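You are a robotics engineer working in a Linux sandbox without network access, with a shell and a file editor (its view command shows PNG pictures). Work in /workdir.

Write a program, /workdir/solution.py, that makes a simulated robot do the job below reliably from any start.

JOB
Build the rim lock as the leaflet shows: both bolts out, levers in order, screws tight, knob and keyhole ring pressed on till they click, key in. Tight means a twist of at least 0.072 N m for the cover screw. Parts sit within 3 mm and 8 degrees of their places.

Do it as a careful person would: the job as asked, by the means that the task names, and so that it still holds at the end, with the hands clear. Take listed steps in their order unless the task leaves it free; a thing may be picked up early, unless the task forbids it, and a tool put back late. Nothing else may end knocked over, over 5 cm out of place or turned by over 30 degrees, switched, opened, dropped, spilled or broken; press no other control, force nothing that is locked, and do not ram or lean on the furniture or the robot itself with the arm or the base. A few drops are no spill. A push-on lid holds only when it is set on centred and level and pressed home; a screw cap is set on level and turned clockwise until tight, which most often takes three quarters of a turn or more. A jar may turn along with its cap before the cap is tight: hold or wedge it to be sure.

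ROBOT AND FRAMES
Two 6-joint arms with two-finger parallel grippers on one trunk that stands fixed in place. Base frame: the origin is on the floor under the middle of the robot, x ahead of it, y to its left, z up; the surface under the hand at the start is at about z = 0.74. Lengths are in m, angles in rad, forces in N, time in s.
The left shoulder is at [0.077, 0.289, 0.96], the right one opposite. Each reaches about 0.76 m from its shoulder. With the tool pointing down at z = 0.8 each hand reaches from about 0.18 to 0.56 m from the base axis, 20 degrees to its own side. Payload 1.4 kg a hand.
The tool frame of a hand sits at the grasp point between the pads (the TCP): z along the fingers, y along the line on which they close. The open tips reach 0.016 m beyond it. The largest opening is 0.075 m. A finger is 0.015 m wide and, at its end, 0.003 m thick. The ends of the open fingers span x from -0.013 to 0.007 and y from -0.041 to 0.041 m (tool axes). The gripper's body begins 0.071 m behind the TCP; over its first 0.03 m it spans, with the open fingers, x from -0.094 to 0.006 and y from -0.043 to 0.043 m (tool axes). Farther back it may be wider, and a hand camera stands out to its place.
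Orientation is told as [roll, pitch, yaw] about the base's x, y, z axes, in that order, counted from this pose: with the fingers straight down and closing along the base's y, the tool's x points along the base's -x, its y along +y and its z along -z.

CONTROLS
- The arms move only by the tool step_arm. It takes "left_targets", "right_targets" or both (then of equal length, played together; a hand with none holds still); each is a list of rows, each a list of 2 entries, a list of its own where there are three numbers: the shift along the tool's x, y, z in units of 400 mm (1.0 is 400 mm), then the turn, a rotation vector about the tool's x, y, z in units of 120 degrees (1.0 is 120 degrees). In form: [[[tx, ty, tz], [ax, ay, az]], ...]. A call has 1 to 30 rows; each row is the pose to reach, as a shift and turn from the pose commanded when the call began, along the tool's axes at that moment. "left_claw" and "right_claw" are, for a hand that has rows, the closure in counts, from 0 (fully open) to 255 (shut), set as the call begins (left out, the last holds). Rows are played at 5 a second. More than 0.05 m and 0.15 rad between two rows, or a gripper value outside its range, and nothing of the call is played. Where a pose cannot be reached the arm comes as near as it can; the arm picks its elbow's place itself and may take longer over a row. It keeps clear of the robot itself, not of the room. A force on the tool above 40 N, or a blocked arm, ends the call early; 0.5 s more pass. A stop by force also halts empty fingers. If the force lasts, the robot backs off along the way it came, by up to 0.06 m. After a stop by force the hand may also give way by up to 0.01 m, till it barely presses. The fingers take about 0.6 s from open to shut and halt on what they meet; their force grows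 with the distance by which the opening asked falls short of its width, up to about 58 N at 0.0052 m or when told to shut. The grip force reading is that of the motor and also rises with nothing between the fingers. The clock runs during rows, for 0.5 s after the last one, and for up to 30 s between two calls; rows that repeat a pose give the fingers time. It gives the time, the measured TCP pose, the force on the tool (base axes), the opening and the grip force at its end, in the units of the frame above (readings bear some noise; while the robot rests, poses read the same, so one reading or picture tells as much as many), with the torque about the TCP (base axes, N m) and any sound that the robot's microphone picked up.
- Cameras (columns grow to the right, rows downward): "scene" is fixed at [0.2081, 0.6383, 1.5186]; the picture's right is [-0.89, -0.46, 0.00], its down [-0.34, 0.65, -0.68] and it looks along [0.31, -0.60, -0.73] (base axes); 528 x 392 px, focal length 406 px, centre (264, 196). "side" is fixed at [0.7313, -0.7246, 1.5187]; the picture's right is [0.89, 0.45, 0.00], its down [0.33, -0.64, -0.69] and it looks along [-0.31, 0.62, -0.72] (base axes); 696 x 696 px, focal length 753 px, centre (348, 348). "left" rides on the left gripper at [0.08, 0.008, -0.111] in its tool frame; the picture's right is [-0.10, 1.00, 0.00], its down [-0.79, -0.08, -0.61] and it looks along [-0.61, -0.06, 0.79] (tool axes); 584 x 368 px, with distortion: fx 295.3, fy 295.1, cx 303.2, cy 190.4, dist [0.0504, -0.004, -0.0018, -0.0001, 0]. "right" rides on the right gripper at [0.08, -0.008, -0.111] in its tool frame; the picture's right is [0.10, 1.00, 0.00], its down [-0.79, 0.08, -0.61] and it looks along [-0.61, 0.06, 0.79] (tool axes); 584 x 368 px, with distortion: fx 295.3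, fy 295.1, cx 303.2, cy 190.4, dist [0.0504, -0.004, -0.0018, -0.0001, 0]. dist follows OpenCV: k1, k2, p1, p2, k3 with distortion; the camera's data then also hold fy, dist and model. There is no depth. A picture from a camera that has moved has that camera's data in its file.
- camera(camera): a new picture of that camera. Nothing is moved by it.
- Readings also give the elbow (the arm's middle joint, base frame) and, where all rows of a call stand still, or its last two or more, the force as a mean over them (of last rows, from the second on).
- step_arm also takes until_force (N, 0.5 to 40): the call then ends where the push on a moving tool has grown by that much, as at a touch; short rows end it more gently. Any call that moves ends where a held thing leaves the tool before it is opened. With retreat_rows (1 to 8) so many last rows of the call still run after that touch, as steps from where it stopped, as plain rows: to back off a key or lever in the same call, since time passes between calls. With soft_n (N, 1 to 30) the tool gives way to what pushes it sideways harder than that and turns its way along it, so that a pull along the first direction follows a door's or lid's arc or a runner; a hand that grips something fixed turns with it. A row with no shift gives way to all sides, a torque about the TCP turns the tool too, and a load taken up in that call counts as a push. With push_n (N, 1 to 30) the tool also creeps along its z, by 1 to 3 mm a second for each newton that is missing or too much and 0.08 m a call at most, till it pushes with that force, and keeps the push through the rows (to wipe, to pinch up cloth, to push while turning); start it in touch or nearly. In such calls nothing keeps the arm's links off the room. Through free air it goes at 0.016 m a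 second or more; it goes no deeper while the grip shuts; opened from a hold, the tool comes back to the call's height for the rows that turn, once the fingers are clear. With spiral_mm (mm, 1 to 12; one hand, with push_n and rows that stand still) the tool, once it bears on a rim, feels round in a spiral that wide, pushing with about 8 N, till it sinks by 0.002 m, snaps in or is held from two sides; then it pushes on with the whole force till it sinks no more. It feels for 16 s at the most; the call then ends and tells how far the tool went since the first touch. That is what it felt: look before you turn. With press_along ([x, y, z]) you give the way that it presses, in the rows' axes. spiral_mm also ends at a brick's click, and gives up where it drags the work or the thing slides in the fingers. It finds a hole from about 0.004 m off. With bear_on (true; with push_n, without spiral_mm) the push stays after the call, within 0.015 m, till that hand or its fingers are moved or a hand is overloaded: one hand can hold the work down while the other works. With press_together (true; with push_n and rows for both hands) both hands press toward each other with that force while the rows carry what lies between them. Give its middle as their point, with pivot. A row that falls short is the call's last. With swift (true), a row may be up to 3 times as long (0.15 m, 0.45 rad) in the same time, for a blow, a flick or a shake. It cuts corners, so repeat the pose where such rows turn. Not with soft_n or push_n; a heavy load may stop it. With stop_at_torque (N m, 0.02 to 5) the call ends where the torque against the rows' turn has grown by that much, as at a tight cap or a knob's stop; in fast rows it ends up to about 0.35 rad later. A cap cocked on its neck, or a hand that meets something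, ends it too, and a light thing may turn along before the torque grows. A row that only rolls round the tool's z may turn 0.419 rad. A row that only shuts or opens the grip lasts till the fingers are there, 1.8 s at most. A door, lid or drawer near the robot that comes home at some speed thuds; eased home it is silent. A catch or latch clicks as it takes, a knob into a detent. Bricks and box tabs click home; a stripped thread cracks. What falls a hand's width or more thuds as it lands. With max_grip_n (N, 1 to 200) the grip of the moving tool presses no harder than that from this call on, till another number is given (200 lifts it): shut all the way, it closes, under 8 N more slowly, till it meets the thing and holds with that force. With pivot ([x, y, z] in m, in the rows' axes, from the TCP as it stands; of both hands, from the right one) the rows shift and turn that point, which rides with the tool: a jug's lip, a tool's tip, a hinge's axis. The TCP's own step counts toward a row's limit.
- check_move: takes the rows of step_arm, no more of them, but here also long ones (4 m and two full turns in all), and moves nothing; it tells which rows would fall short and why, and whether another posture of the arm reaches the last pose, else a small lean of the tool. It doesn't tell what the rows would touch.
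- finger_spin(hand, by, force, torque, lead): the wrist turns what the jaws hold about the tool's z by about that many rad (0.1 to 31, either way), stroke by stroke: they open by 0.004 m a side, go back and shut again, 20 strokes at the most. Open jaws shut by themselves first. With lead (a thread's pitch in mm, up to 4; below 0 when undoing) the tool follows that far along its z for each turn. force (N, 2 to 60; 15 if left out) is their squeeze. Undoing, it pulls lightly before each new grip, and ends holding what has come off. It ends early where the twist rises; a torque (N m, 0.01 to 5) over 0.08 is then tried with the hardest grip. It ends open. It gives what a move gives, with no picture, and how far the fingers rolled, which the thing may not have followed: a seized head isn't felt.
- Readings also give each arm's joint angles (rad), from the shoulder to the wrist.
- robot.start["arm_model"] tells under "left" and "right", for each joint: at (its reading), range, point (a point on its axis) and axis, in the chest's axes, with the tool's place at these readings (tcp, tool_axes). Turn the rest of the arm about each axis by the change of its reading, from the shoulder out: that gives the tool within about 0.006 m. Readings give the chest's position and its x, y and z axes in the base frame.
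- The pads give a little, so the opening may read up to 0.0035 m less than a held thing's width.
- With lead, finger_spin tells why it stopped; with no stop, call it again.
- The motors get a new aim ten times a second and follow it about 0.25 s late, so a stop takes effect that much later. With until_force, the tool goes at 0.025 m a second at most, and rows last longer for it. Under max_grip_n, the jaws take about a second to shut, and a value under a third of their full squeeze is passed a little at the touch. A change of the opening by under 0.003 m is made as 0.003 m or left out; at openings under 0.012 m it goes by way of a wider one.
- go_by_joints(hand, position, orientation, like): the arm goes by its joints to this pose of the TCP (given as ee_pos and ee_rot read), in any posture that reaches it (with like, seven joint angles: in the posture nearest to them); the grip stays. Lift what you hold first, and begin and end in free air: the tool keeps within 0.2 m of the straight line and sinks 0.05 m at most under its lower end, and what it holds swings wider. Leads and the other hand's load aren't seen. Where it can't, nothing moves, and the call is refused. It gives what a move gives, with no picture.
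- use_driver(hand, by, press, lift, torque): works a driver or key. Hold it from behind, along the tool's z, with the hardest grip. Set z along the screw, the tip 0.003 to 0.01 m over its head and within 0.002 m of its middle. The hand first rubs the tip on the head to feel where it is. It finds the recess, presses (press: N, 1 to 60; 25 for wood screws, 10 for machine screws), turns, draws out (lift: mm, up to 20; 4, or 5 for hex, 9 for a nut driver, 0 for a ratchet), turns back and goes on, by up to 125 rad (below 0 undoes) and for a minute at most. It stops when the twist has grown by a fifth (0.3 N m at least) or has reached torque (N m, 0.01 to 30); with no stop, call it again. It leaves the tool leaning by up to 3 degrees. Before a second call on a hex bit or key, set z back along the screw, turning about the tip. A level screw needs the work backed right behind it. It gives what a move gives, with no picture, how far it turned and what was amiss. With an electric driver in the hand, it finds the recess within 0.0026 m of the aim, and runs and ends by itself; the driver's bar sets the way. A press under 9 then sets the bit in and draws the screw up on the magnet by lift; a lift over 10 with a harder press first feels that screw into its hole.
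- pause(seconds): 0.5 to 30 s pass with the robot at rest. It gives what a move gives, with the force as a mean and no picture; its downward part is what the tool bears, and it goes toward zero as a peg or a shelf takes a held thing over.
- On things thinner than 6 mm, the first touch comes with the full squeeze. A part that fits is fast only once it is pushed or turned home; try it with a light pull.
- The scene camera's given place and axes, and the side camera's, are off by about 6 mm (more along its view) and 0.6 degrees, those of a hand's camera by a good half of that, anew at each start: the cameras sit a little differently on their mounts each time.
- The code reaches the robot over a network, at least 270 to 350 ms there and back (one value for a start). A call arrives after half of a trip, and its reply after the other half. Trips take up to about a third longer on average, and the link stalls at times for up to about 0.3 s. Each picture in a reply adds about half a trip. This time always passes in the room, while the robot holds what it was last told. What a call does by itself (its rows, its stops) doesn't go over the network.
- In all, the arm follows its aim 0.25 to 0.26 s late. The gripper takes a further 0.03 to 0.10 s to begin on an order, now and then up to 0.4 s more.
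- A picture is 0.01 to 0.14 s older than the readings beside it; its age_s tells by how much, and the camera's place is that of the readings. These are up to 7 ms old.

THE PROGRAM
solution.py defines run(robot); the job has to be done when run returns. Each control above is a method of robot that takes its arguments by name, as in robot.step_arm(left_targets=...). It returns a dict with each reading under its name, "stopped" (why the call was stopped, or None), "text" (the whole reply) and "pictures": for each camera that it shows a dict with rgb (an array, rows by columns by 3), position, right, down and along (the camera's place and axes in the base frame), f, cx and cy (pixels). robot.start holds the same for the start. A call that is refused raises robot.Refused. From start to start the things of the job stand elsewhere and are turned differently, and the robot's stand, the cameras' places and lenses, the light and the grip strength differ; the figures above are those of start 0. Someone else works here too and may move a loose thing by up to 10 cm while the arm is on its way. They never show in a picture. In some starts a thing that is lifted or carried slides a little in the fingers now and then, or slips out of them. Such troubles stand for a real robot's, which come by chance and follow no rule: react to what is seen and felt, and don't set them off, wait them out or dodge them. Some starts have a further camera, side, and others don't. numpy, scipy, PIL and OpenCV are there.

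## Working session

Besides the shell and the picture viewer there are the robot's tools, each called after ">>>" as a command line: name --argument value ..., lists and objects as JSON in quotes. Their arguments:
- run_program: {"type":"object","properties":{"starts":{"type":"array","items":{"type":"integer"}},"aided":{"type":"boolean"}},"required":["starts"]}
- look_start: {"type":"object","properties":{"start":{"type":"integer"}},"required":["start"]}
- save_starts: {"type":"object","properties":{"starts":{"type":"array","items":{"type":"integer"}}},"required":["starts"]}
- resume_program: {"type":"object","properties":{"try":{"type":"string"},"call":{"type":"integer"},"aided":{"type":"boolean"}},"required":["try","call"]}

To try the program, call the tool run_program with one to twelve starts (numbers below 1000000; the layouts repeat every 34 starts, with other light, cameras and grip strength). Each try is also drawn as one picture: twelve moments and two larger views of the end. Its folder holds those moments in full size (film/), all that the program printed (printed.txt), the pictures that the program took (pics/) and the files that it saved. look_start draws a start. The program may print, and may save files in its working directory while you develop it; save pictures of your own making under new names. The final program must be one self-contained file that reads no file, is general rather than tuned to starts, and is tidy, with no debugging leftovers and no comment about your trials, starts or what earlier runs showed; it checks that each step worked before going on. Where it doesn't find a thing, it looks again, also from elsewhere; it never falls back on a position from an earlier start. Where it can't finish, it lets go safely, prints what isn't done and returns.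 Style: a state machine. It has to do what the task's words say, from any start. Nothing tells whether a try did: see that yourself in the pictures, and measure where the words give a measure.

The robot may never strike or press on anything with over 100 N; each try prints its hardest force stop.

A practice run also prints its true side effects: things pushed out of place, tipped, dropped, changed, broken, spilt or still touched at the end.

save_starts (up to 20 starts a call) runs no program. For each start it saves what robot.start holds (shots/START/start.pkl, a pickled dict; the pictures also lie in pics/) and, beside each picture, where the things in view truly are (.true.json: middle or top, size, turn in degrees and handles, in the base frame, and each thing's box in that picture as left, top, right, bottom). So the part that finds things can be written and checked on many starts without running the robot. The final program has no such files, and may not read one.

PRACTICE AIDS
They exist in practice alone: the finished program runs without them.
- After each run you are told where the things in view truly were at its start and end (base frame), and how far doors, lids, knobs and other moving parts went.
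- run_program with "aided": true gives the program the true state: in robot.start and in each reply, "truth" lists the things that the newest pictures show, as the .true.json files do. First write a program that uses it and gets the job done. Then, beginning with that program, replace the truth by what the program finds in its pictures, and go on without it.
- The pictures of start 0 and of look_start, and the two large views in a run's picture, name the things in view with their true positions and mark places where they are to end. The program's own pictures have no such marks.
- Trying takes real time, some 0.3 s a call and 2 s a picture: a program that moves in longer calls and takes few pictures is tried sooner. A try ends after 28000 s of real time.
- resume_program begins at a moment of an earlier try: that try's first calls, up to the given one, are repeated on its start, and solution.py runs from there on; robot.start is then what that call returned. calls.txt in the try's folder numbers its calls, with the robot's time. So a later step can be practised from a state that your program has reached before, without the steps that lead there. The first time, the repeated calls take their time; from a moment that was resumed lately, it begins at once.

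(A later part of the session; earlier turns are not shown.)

View /tmp/a.png

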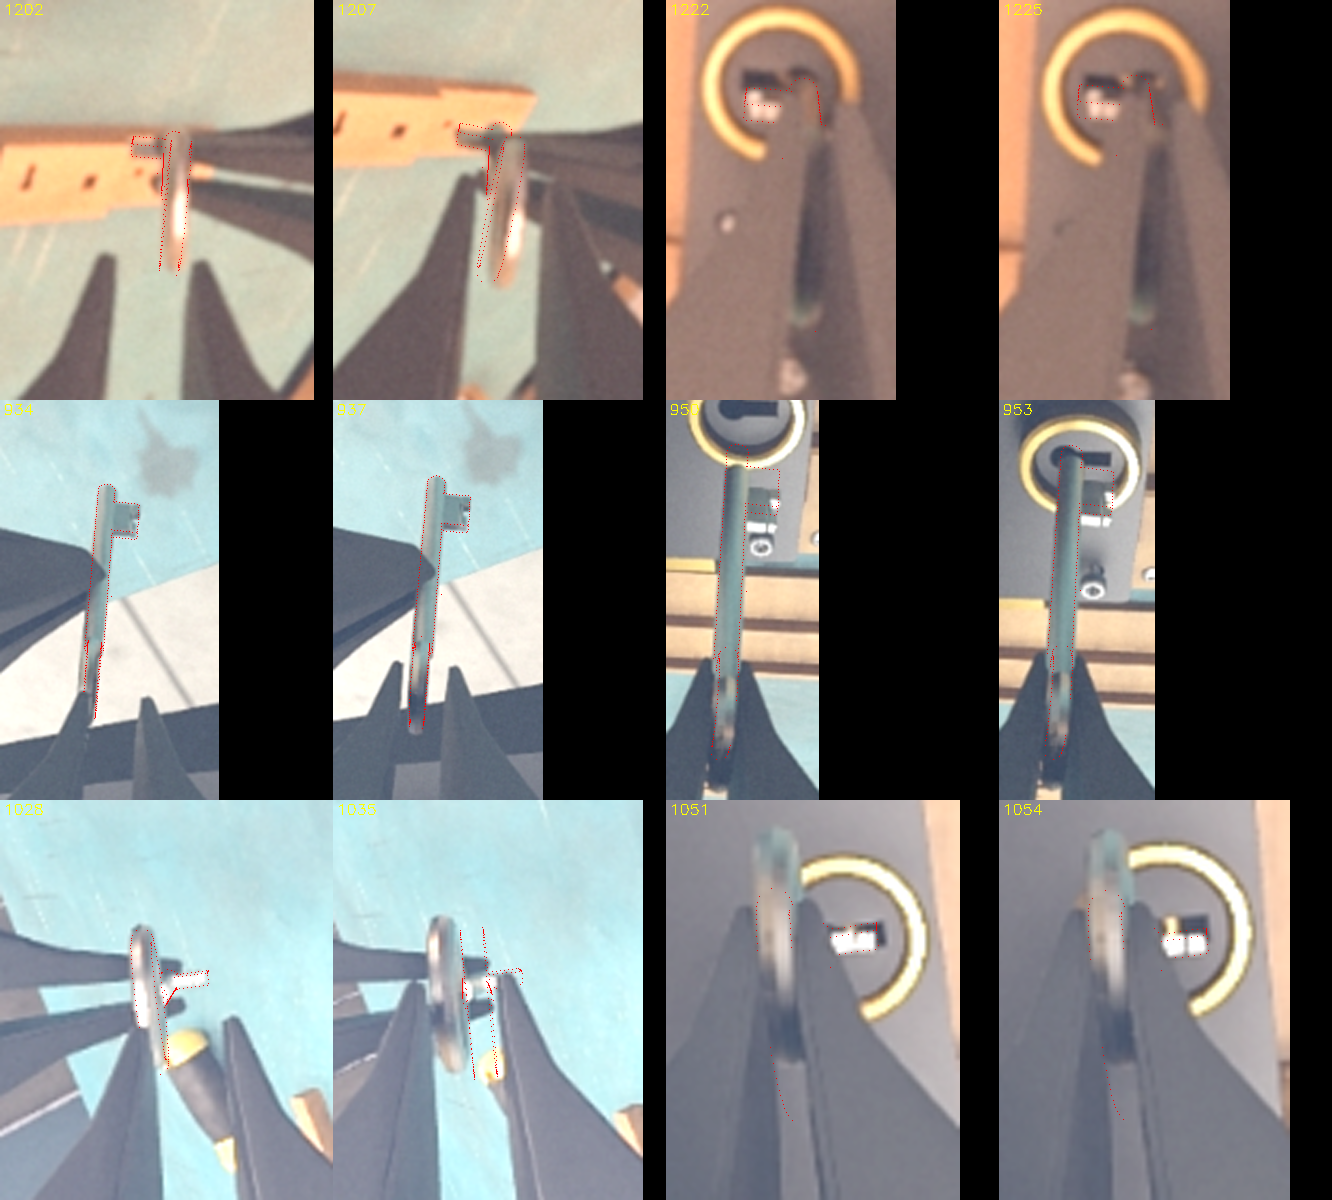

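```bash
cd /workdir && cp -r src bak/src_2100 && wc -l src/*.py && ls tools dev && cat src/a_head.py src/b_shape.py
```

```text
    97 src/a_head.py
   285 src/b_shape.py
    87 src/c_shapes.py
   134 src/d_view.py
    80 src/d_wfit.py
   167 src/e_find.py
    65 src/e_kin.py
   360 src/f_arm.py
   219 src/g_parts.py
    84 src/h_calib.py
   212 src/i_bench.py
   256 src/j_plan.py
   144 src/k_hold.py
   194 src/k_hunt.py
    69 src/k_screw.py
   260 src/l_job.py
  2713 total
dev:
cases.pkl
kin0.py
leaflets.pkl
params0.py
survey.py
wrap.py
x1.py
x2.py
x3.py
x4.py
x5.py
x6.py
x7.py
x8.py
x9.py

tools:
athome.py
ba.py
cache.py
calfit.py
cands.py
dimfit.py
dry.py
dryall.py
ev.py
finder.py
fing.py
fitparts.py
handfit.py
handfit2.py
hunt.py
jumps.py
kinfit.py
lands.py
layouts.py
lib.py
mk.py
mont.py
near.py
offline.py
oldclutter.py
ortho.py
picfile.py
picks.py
plans.py
resnap.py
resurvey.py
scores.py
sfm.py
snap.py
stack.py
stats.py
steel.py
story.py
sub.py
surveyed.py
truth.py
"""Builds the rim lock with two arms, guided by the hand cameras.

Lengths are in millimetres and poses are 4x4 matrices in the robot's base frame.
"""
import functools
import itertools
import re
from dataclasses import dataclass, field

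import cv2
import numpy as np
from scipy import ndimage
from scipy.spatial import ConvexHull
from scipy.spatial.transform import Rotation

TABLE, TABLE_COLOUR = 740.0, np.array([0.775, 1.0, 1.015])
X, Y, Z = np.eye(3)
HAND_DOWN = np.diag([-1.0, 1.0, -1.0])


class Setback(Exception):
    """A step did not work out; the state machine may try it again."""


# ---------------------------------------------------------------- poses

def unit(v):
    return v / (np.linalg.norm(v, axis=-1, keepdims=True) + 1e-12)


def rot(vector):
    return Rotation.from_rotvec(vector).as_matrix()


def turn(axis, degrees):
    return rot(np.asarray(axis) * np.radians(degrees))


def rotvec(matrix):
    return Rotation.from_matrix(matrix).as_rotvec()


def pose(p=(0, 0, 0), r=None):
    t = np.eye(4)
    t[:3, 3] = p
    if r is not None:
        t[:3, :3] = r
    return t


def flat(x, y, z, yaw=0.0):
    return pose((x, y, z), turn(Z, yaw))


def inv(t):
    return pose(-t[:3, :3].T @ t[:3, 3], t[:3, :3].T)


def apply(t, points):
    return np.asarray(points) @ t[:3, :3].T + t[:3, 3]


def apply_each(poses, points):
    return points @ np.swapaxes(poses[..., :3, :3], -1, -2) + poses[..., None, :3, 3]


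def shifted(t, by):
    return pose(t[:3, 3] + by, t[:3, :3])


def nudged(t, twist, about):
    """Shifts t by twist[:3] and turns it by twist[3:] round the point `about`."""
    r = rot(twist[3:])
    return pose(about + twist[:3] + r @ (t[:3, 3] - about), r @ t[:3, :3])


def twist_between(a, b, point):
    """The shift of a point of a thing, and its turn, as it goes from pose a to pose b."""
    return np.r_[apply(b, point) - apply(a, point), rotvec(b[:3, :3] @ a[:3, :3].T)]


def angle_between(a, b):
    return np.degrees(np.linalg.norm(rotvec(a[:3, :3] @ b[:3, :3].T)))


def heading(v):
    return np.degrees(np.arctan2(v[1], v[0]))


def steps(limit, step):
    return np.arange(-int(limit / step), int(limit / step) + 1) * step


def sigmas(shift, degrees):
    return np.r_[np.ones(3) * shift, np.radians(np.ones(3) * degrees)]


# ---------------------------------------------------------------- solid shapes

def arc(x, y, radius, start=0, end=360):
    count = max(3, int(abs(end - start) / 15) + 1)
    angles = np.radians(np.linspace(start, end, count))
    points = np.c_[x + radius * np.cos(angles), y + radius * np.sin(angles)]
    return [tuple(p) for p in (points[:-1] if abs(end - start) == 360 else points)]


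def rect(x0, x1, y0, y1, radius=0.0):
    if not radius:
        return [(x0, y0), (x1, y0), (x1, y1), (x0, y1)]
    r = radius
    return (arc(x0 + r, y0 + r, r, 180, 270) + arc(x1 - r, y0 + r, r, 270, 360)
            + arc(x1 - r, y1 - r, r, 0, 90) + arc(x0 + r, y1 - r, r, 90, 180))


def encloses(loop, u, v):
    inside = np.zeros(np.broadcast(u, v).shape, bool)
    for (u0, v0), (u1, v1) in zip(loop, np.roll(loop, -1, 0)):
        if v0 != v1:
            inside ^= ((v0 > v) != (v1 > v)) & (u < u0 + (v - v0) * (u1 - u0) / (v1 - v0))
    return inside


def sides(loop):
    """Yields each side of a loop with its outward normal and that of the side before."""
    ends = np.roll(loop, -1, 0)
    normals = unit((ends - loop)[:, ::-1] * (1, -1))
    return zip(loop, ends, normals, np.roll(normals, 1, 0))


def between(a, b, spacing=1.0):
    count = max(1, round(np.linalg.norm(b - a) / spacing))
    return a + (b - a) * ((np.arange(count) + 0.5) / count)[:, None]


def crease(a, b, normal, other):
    """Rows of point, tangent and the normals of the two faces that meet there."""
    a, b = np.asarray(a, float), np.asarray(b, float)
    return [np.r_[p, unit(b - a), normal, other] for p in between(a, b)]


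class Prism:
    """An outline (anticlockwise) with holes, drawn out along z."""

    def __init__(self, outline, z0, z1, holes=()):
        self.loops = [np.array(outline, float)] + [np.array(h, float)[::-1] for h in holes]
        self.low = np.r_[self.loops[0].min(0), z0]
        self.high = np.r_[self.loops[0].max(0), z1]

    def contains(self, x, y, z):
        inside = np.logical_xor.reduce([encloses(loop, x, y) for loop in self.loops])
        return inside & (z > self.low[2]) & (z < self.high[2])

    def corners(self):
        return np.array([(*p, z) for p in self.loops[0] for z in (self.low[2], self.high[2])])

    def creases(self):
        z0, z1 = self.low[2], self.high[2]
        rows = []
        for a, b, normal, before in itertools.chain(*map(sides, self.loops)):
            rows += crease([*a, z1], [*b, z1], [*normal, 0], Z)
            rows += crease([*a, z0], [*b, z0], [*normal, 0], -Z)
            if normal @ before < 0.8:
                rows += crease([*a, z0], [*a, z1], [*normal, 0], [*before, 0])
        return rows

    def horizon(self, eye):
        return np.zeros((0, 9))


class Lathe:
    """A profile of (radius, z), anticlockwise, swept round an upright axis."""

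    def __init__(self, profile, x=0.0, y=0.0):
        self.profile = np.array(profile, float)
        self.centre = np.array([x, y, 0.0])
        radius = self.profile[:, 0].max()
        self.low = self.centre + (-radius, -radius, self.profile[:, 1].min())
        self.high = self.centre + (radius, radius, self.profile[:, 1].max())
        self.skin = np.array([[*p, *normal] for a, b, normal, _ in sides(self.profile)
                              for p in between(a, b) if abs(normal[0]) > 0.05 and p[0] > 0])

    def contains(self, x, y, z):
        return encloses(self.profile, np.hypot(x - self.centre[0], y - self.centre[1]) + 1e-6, z)

    def corners(self):
        return np.array([(*p, z) for radius, z in self.profile for p in arc(*self.centre[:2], radius)])

    def creases(self):
        rows = []
        for (radius, z), _, normal, before in sides(self.profile):
            if radius > 0 and normal @ before < 0.85:
                for a in np.linspace(0, 2 * np.pi, int(6.3 * radius) + 1, endpoint=False):
                    out = np.array([np.cos(a), np.sin(a), 0])
                    rows.append(np.r_[self.centre + out * radius + Z * z, -out[1], out[0], 0,
                                      out * normal[0] + Z * normal[1], out * before[0] + Z * before[1]])
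        return rows

    def horizon(self, eye):
        """Rows of point, tangent and normal where the surface turns away from the eye."""
        eye = eye - self.centre
        radius, z, n_out, n_up = self.skin.T
        cosine = (radius * n_out + (z - eye[2]) * n_up) / (n_out * (np.hypot(*eye[:2]) + 1e-6))
        keep = np.tile(np.abs(cosine) < 1, 2)
        swing = np.arccos(np.clip(cosine, -1, 1))
        a = (np.arctan2(eye[1], eye[0]) + np.r_[swing, -swing])[keep]
        radius, z, n_out, n_up = np.tile(self.skin, (2, 1))[keep].T[..., None]
        out = np.c_[np.cos(a), np.sin(a), 0 * a]
        points, normals = out * radius + Z * z, out * n_out + Z * n_up
        return np.c_[points + self.centre, unit(np.cross(normals, points - eye)), normals]


class Wire:
    """A round wire along a line of closely spaced points."""

    def __init__(self, points, radius):
        self.points, self.radius = np.array(points), radius
        self.low, self.high = self.points.min(0) - radius, self.points.max(0) + radius

    def contains(self, x, y, z):
        return np.any([(x - a) ** 2 + (y - b) ** 2 + (z - c) ** 2 < self.radius ** 2
                       for a, b, c in self.points], axis=0)

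    def corners(self):
        return self.points

    def creases(self):
        return []

    def horizon(self, eye):
        along = unit(np.gradient(self.points, axis=0))
        normals = unit(np.cross(along, eye - self.points))
        return np.vstack([np.c_[self.points + s * self.radius * normals, along, s * normals] for s in (1, -1)])


class Hull:
    """The convex hull of some points."""

    def __init__(self, points):
        self.hull = ConvexHull(points)
        self.low, self.high = self.hull.min_bound, self.hull.max_bound

    def contains(self, x, y, z):
        return np.all([a * x + b * y + c * z + d < 0 for a, b, c, d in self.hull.equations], axis=0)

    def corners(self):
        return self.hull.points

    def creases(self):
        rows, hull = [], self.hull
        for i, neighbours in enumerate(hull.neighbors):
            for k, j in enumerate(neighbours):
                if i < j and hull.equations[i, :3] @ hull.equations[j, :3] < 0.85:
                    a, b = hull.points[np.delete(hull.simplices[i], k)]
                    rows += crease(a, b, hull.equations[i, :3], hull.equations[j, :3])
        return rows

    def horizon(self, eye):
        return np.zeros((0, 9))


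def box(x0, x1, y0, y1, z0, z1):
    return Prism(rect(x0, x1, y0, y1), z0, z1)


def post(x, y, radius, z0, z1, bore=0.0, chamfer=0.0):
    top = [(radius, z1 - chamfer), (radius - chamfer, z1)] if chamfer else [(radius, z1)]
    return Lathe([(bore, z0), (radius, z0), *top, (bore, z1)], x, y)


class Shape:
    """A union of solids: its edges for the cameras, its voxels for hiding and clearance."""
    VOXEL = 0.5
    REACH = 12

    def __init__(self, *solids):
        self.solids = solids
        self.low = np.min([s.low for s in solids], axis=0)
        self.high = np.max([s.high for s in solids], axis=0)
        self.centre = (self.low + self.high) / 2
        self.radius = np.linalg.norm(self.high - self.centre)
        self.origin = np.floor(self.low) - 1
        self.voxels = np.zeros((np.ceil(self.high + 1 - self.origin) / self.VOXEL).astype(int), bool)
        for solid in solids:
            first, last = (((v - self.origin) / self.VOXEL).astype(int) for v in (solid.low, solid.high))
            block = tuple(slice(a, b + 1) for a, b in zip(first, last))
            self.voxels[block] |= solid.contains(*[o + (i + 0.5) * self.VOXEL
                                                   for o, i in zip(self.origin, np.ogrid[block])])
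        self.creases = self._outer_creases()
        self.corners = [solid.corners() for solid in solids]
        coarse = np.pad(self.voxels[::2, ::2, ::2], self.REACH)
        self.gaps = (ndimage.distance_transform_edt(~coarse) - 0.5).astype(np.float16)
        self.skin = np.argwhere(coarse & ~ndimage.binary_erosion(coarse)) - self.REACH + 0.25 + self.origin
        self.area = len(self.skin)
        self.skin = self.skin[np.random.default_rng(0).permutation(self.area)[:600]]

    def some(self, count):
        """Points spread over the surface."""
        return self.skin[:count]

    def _outer_creases(self):
        """Keeps the ridges and furrows of the union and drops the seams between solids."""
        rows = np.array([row for solid in self.solids for row in solid.creases()]).reshape(-1, 12)
        points, a, b = rows[:, :3], rows[:, 6:9], rows[:, 9:]
        across, out = unit(a - b), unit(a + b)
        filled = [np.any([s.contains(*(points + 0.2 * d).T) for s in self.solids], axis=0)
                  for d in (out, across, -across)]
        ridge = ~filled[0] & ~filled[1] & ~filled[2]
        furrow_a, furrow_b = filled[0] & ~filled[1] & filled[2], filled[0] & filled[1] & ~filled[2]
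        rows[furrow_a, 9:] *= -1
        rows[furrow_b, 6:9] *= -1
        return rows[ridge | furrow_a | furrow_b]

    def edges(self, eye):
        """Rows of point, tangent and outward direction of the edges that face the eye."""
        c = self.creases
        sight = unit(eye - c[:, :3])
        facing = np.maximum((c[:, 6:9] * sight).sum(1), (c[:, 9:] * sight).sum(1)) > 0.03
        c = c[facing]
        return np.vstack([np.c_[c[:, :6], unit(c[:, 6:9] + c[:, 9:])]] + [s.horizon(eye) for s in self.solids])

    def hides(self, points, eye):
        """Tells which of the points the shape hides from the eye."""
        sight = unit(eye - points) + 1e-9
        spans = (np.array([self.low, self.high])[:, None] - points) / sight
        enter, leave = np.maximum(spans.min(0).max(1), 0.5), spans.max(0).min(1)
        hidden = enter < leave
        if hidden.any():
            steps = np.arange(0, (leave - enter)[hidden].max(), 0.8)
            depth = np.minimum(enter[hidden, None] + steps, leave[hidden, None])
            cells = (points[hidden, None] - self.origin + sight[hidden, None] * depth[..., None]) / self.VOXEL
            hidden[hidden] = self.voxels[tuple(cells.astype(np.int32).T)].any(0)
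        return hidden

    def gap(self, points):
        """Distance of each point from the shape, cut off at REACH."""
        cells = np.rint(points - self.origin + self.REACH - 0.25).astype(int)
        near = ((cells >= 0) & (cells < self.gaps.shape)).all(-1)
        gaps = np.full(near.shape, float(self.REACH))
        gaps[near] = np.minimum(self.gaps[tuple(cells[near].T)], self.REACH)
        return gaps


class Sketch:
    """Lines that are always in plain sight."""

    def __init__(self, *lines):
        self.rows = np.array([np.r_[p, unit(b - a), 0, 0, 0] for line in map(np.array, lines)
                              for a, b in zip(line, line[1:]) for p in between(a, b, 0.7)])

    def edges(self, eye):
        return self.rows

    def hides(self, points, eye):
        return np.zeros(len(points), bool)


class Group:
    """Some shapes, each at its pose, that move as one."""

    def __init__(self, *members):
        self.members = members

    def edges(self, eye):
        rows = [(shape.edges(apply(inv(where), eye)).reshape(-1, 3, 3), where) for shape, where in self.members]
        return np.vstack([r @ where[:3, :3].T + np.outer(X, where[:3, 3]) for r, where in rows]).reshape(-1, 9)

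    def hides(self, points, eye):
        return np.any([shape.hides(apply(inv(where), points), apply(inv(where), eye)) for shape, where in self.members], axis=0)


def gaps(points, things):
    """The least distance of each point from some things, each given as a shape and its pose."""
    least = np.full(points.shape[:-1], float(Shape.REACH))
    low, high = (extreme(points.reshape(-1, 3), axis=0, initial=start) for extreme, start in ((np.min, 1e4), (np.max, -1e4)))
    for shape, where in things:
        middle, radius = apply(where, shape.centre), shape.radius + Shape.REACH
        if np.linalg.norm(middle - np.clip(middle, low, high)) < radius:
            near = ((points - middle) ** 2).sum(-1) < radius ** 2
            least[near] = np.minimum(least[near], shape.gap(apply(inv(where), points[near])))
    return least
```

```bash
cd /workdir && cat src/l_job.py
```

```text
# ---------------------------------------------------------------- the job

class Job:
    """The state machine. Each state is a method that returns the next one, or None at the end."""
    PATIENCE = 12

    def __init__(self, robot):
        self.robot = robot
        self.bench = Bench([Arm(robot, side) for side in ("right", "left")])
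        self.part = self.plan = self.hold = self.hunt = None
        self.last_seen = np.array([400.0, 0.0, TABLE])
        self.setbacks = 0

    def step(self, state):
        """Runs one state. A setback leads to recovery, and too many with one part to giving up."""
        try:
            return state()
        except (Setback, ValueError, self.robot.Refused) as setback:
            print(f"{state.__name__}: {setback}")
            self.setbacks += 1
            return self.recover if self.setbacks <= self.PATIENCE else self.give_up

    @property
    def home(self):
        return self.bench.case.where @ self.part.home

    @property
    def leniency(self):
        """With each setback, a little less has to show of a part for it to count as seen."""
        return max(0.9 ** self.setbacks, 0.6)

    # ---- getting hold of a part

    def survey(self):
        for arm in self.bench.arms:
            arm.park()
        self.bench.survey()
        return self.next_part

    def next_part(self):
        self.part = next((part for part in self.bench.parts if not part.fitted), None)
        return self.finish if not self.part else self.find if self.part.where is None else self.choose

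    def sighted(self, view):
        """Corrects the pose of the lying part by a close picture, and tells whether that shows it."""
        part = self.part
        doubt = sigmas((1.5, 1.5, 1), (2, 2, 3)) if part.tumbled else sigmas((1.5, 1.5, 0.5), (0.3, 0.3, 3))
        yaws = [0] if part.is_round(part.where) else steps(9, 3)
        score, where = track(self.bench.match([view], part, part.where), part.at_rest(part.where), pose(part.middle),
                             doubt, (steps(7, 1), steps(7, 1), [0], [0], [0], yaws))
        if score > self.leniency * part.least_score:
            part.where = where
        return part.where is where

    def confirm(self, view):
        if not self.sighted(view):
            raise Setback(f"the {self.part.name} is not where it was")

    def choose(self):
        self.plan = Planner(self.bench, self.part).best()
        if not np.isfinite(self.plan.cost):
            raise Setback(f"no hand can get at the {self.part.name}")
        return self.pick if self.plan.drag is None else self.drag

    def drag(self):
        arm, part, grip = self.bench.use(self.plan.arm), self.part, self.plan.grip
        arm.set_opening(grip.width)
        arm.travel(shifted(part.where @ grip.tool, 20 * Z))
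        self.confirm(arm.look())
        arm.move(shifted(part.where @ grip.tool, 3 * Z), 4.0)
        arm.drag(self.plan.drag)
        part.where = shifted(part.where, self.plan.drag)
        self.setbacks += 1
        return self.find if self.setbacks <= self.PATIENCE else self.give_up

    def pick(self):
        arm, part, grip = self.bench.use(self.plan.arm), self.part, self.plan.grip
        way = way_in(part.where @ grip.tool)
        opening = roomiest_opening(part.where @ grip.tool, grip.width, grip.slack, self.bench.others())
        arm.set_opening(opening if opening >= grip.width + 11 else grip.width + 14)
        arm.travel(shifted(part.where @ grip.tool, 45 * way))
        self.confirm(arm.look())
        if opening < grip.width + 11:
            arm.set_opening(opening)
        arm.ease(shifted(part.where @ grip.tool, 18 * way))
        self.confirm(arm.look())
        arm.land(part.where @ grip.tool, way, 12)
        self.take_hold(arm, grip, part.where)
        self.hold.inspect(arm.look())
        arm.move(shifted(arm.tool, 45 * Z), 8.0)
        self.see_held()
        return self.fit if self.plan.stop is None else self.hand_over if self.plan.taker else self.set_down

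    def take_hold(self, arm, grip, where):
        hold = Hold(self.bench, arm, self.part, grip, where)
        if not hold.firm:
            raise Setback(f"the fingers missed the {self.part.name}")
        self.hold = hold

    def see_held(self):
        """Looks at the part in the fingers, and returns the picture."""
        view, hidden = self.hold.arm.look(), self.part.shape.radius < 20 and not self.hold.grip.final
        if not self.hold.firm or self.hold.inspect(view) < (0 if hidden else 0.8 * self.leniency ** 3 * self.part.least_score):
            raise Setback(f"the {self.part.name} is not in the fingers as it should be")
        return view

    def let_go(self, way):
        hold, self.hold = self.hold, None
        hold.let_go(way)

    def set_down(self):
        hold, stop, part = self.hold, self.plan.stop, self.part
        self.bench.use(hold.arm).travel(hold.tool_for(shifted(stop, 35 * Z)))
        hold.inspect(hold.arm.look())
        hold.arm.ease(*[hold.tool_for(shifted(stop, height * Z)) for height in (7, 5, 3, 1, 0, -1, -1.5)], force=0.6)
        self.let_go(40 * way_in(hold.arm.tool))
        part.lay(part.where, 5)
        return self.choose if not part.tumbled and self.sighted(hold.arm.look()) else self.find

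    def hand_over(self):
        giving, taker, grip, part = self.hold, self.plan.taker, self.plan.taker_grip, self.part
        giver = giving.arm
        giver.travel(giving.tool_for(self.plan.stop))
        self.see_held()
        where, fingers = giving.where, [(shape, giver.tool @ place) for shape, place in hand_shapes(giver.opening)]
        taker.set_opening(roomiest_opening(where @ grip.tool, grip.width, grip.slack, [(part.shape, where), *fingers]))
        taker.travel(where @ grip.tool @ pose(-45 * Z))
        for back in (18, 0):
            where = giving.seen_from(taker.look())
            taker.land(where @ grip.tool @ pose(-back * Z), -taker.tool[:3, 2], 10)
        self.take_hold(taker, grip, where)
        giving.let_go(-45 * giver.tool[:3, 2])
        giver.park()
        self.see_held()
        return self.fit

    # ---- putting it in

    def sight_home(self):
        view = self.see_held()
        return self.bench.sight_lock(view, (self.part.shape, self.hold.where)) @ self.part.home

    def fit(self):
        hold, part, arm = self.hold, self.part, self.hold.arm
        if not Planner(self.bench, part).face_home(hold):
            raise Setback(f"the {part.name} sits badly in the fingers")
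        arm.travel(hold.tool_for(shifted(self.home, Z * (part.entry + 18))))
        home = self.sight_home()
        for _ in range(4):
            arm.ease(hold.tool_for(shifted(home, Z * (part.entry + 7))))
            home = self.sight_home()
            if hold.feel_in(home):
                if part.slides:
                    hold.line_up(home)
                self.let_go(Z * (part.entry + 22))
                part.where = shifted(self.home, Z * (4 if part.finish == "screw" else 0))
                return self.fasten
        raise Setback(f"the {part.name} would not go in")

    def fasten(self):
        if self.part.fast or not self.part.finish:
            return self.check
        return self.screw_down if self.part.finish == "screw" else self.press_home

    def press_home(self):
        part = self.part
        plan = Planner(self.bench, part).for_pressing()
        if not np.isfinite(plan.cost):
            raise Setback(f"no hand can press the {part.name} on")
        arm, grip = self.bench.use(plan.arm), plan.grip
        arm.set_opening(grip.width + grip.slack)
        arm.travel(shifted(self.home @ grip.tool, 25 * Z))
        home = shifted(self.bench.sight_lock(arm.look()) @ part.home, Z)
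        arm.land(home @ grip.tool, Z, 12)
        self.take_hold(arm, grip, home)
        arm.press()
        if not arm.clicked:
            raise Setback(f"the {part.name} did not click")
        self.let_go(Z * (part.entry + 22))
        return self.check

    def screw_down(self):
        spinner = Spinner(self.bench, self.part)
        height = spinner.measure()
        for _ in range(7):
            spinner.run_down(max(height, 1.0))
            height = spinner.measure()
            if height < 2 and spinner.tighten():
                self.part.fast = True
                return self.check
        raise Setback(f"the {self.part.name} would not tighten")

    def check(self):
        hunt = Hunt(self.bench, self.part, self.leniency)
        if not hunt.at_home():
            raise Setback(f"the {self.part.name} is not seen in its place")
        return self.accept(hunt)

    def accept(self, hunt):
        """Notes the part as fitted, and how the lock looks with it."""
        self.part.where, self.part.fitted = self.home, True
        self.bench.lock_views = [hunt.revisit(before).keep(self.bench.things) for before in self.bench.lock_views]
        self.plan, self.setbacks = None, 0
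        return self.next_part

    # ---- setbacks

    def recover(self):
        """Gets the empty hands clear. A part that is still held is set down, and any other is looked for."""
        if self.plan:
            self.part.failed_grips += [grip.tool for grip in (self.plan.grip, self.plan.taker_grip) if grip]
            self.plan = None
        if self.hold:
            self.hold.arm.take(self.robot.pause(seconds=1))
            if not self.hold.firm:
                self.part.where, self.hold = self.hold.where, None
        for arm in self.bench.arms:
            if not arm.parked and not (self.hold and self.hold.arm is arm):
                arm.withdraw()
        if self.part:
            return self.put_back if self.hold else self.find
        return self.next_part if self.bench.lock_views else self.survey

    def put_back(self):
        self.plan = Plan(stop=Planner(self.bench, self.part).way_down(self.hold))
        return self.set_down

    def find(self):
        part = self.part
        if part.where is not None:
            self.last_seen = part.middle
        hunt = self.hunt = self.hunt or Hunt(self.bench, part, self.leniency)
        found, self.hunt = hunt.find(self.last_seen), None
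        if not found:
            raise Setback(f"the {part.name} was not found")
        if not part.is_in(self.home):
            return self.choose
        return self.fasten if part.finish and not part.fast else self.accept(hunt)

    def give_up(self):
        """Sets down what is held, gets the hands clear and says what is left to do."""
        if self.hold and self.step(self.put_back) == self.set_down:
            self.step(self.set_down)
        self.hold = None
        self.step(self.recover)
        self.step(self.finish)
        print("Not done:", ", ".join(part.name for part in self.bench.parts if not part.fitted) or "parking the hands")

    def finish(self):
        for arm in self.bench.arms:
            arm.park()


def run(robot):
    job = Job(robot)
    state = job.survey
    while state:
        state = job.step(state)
```

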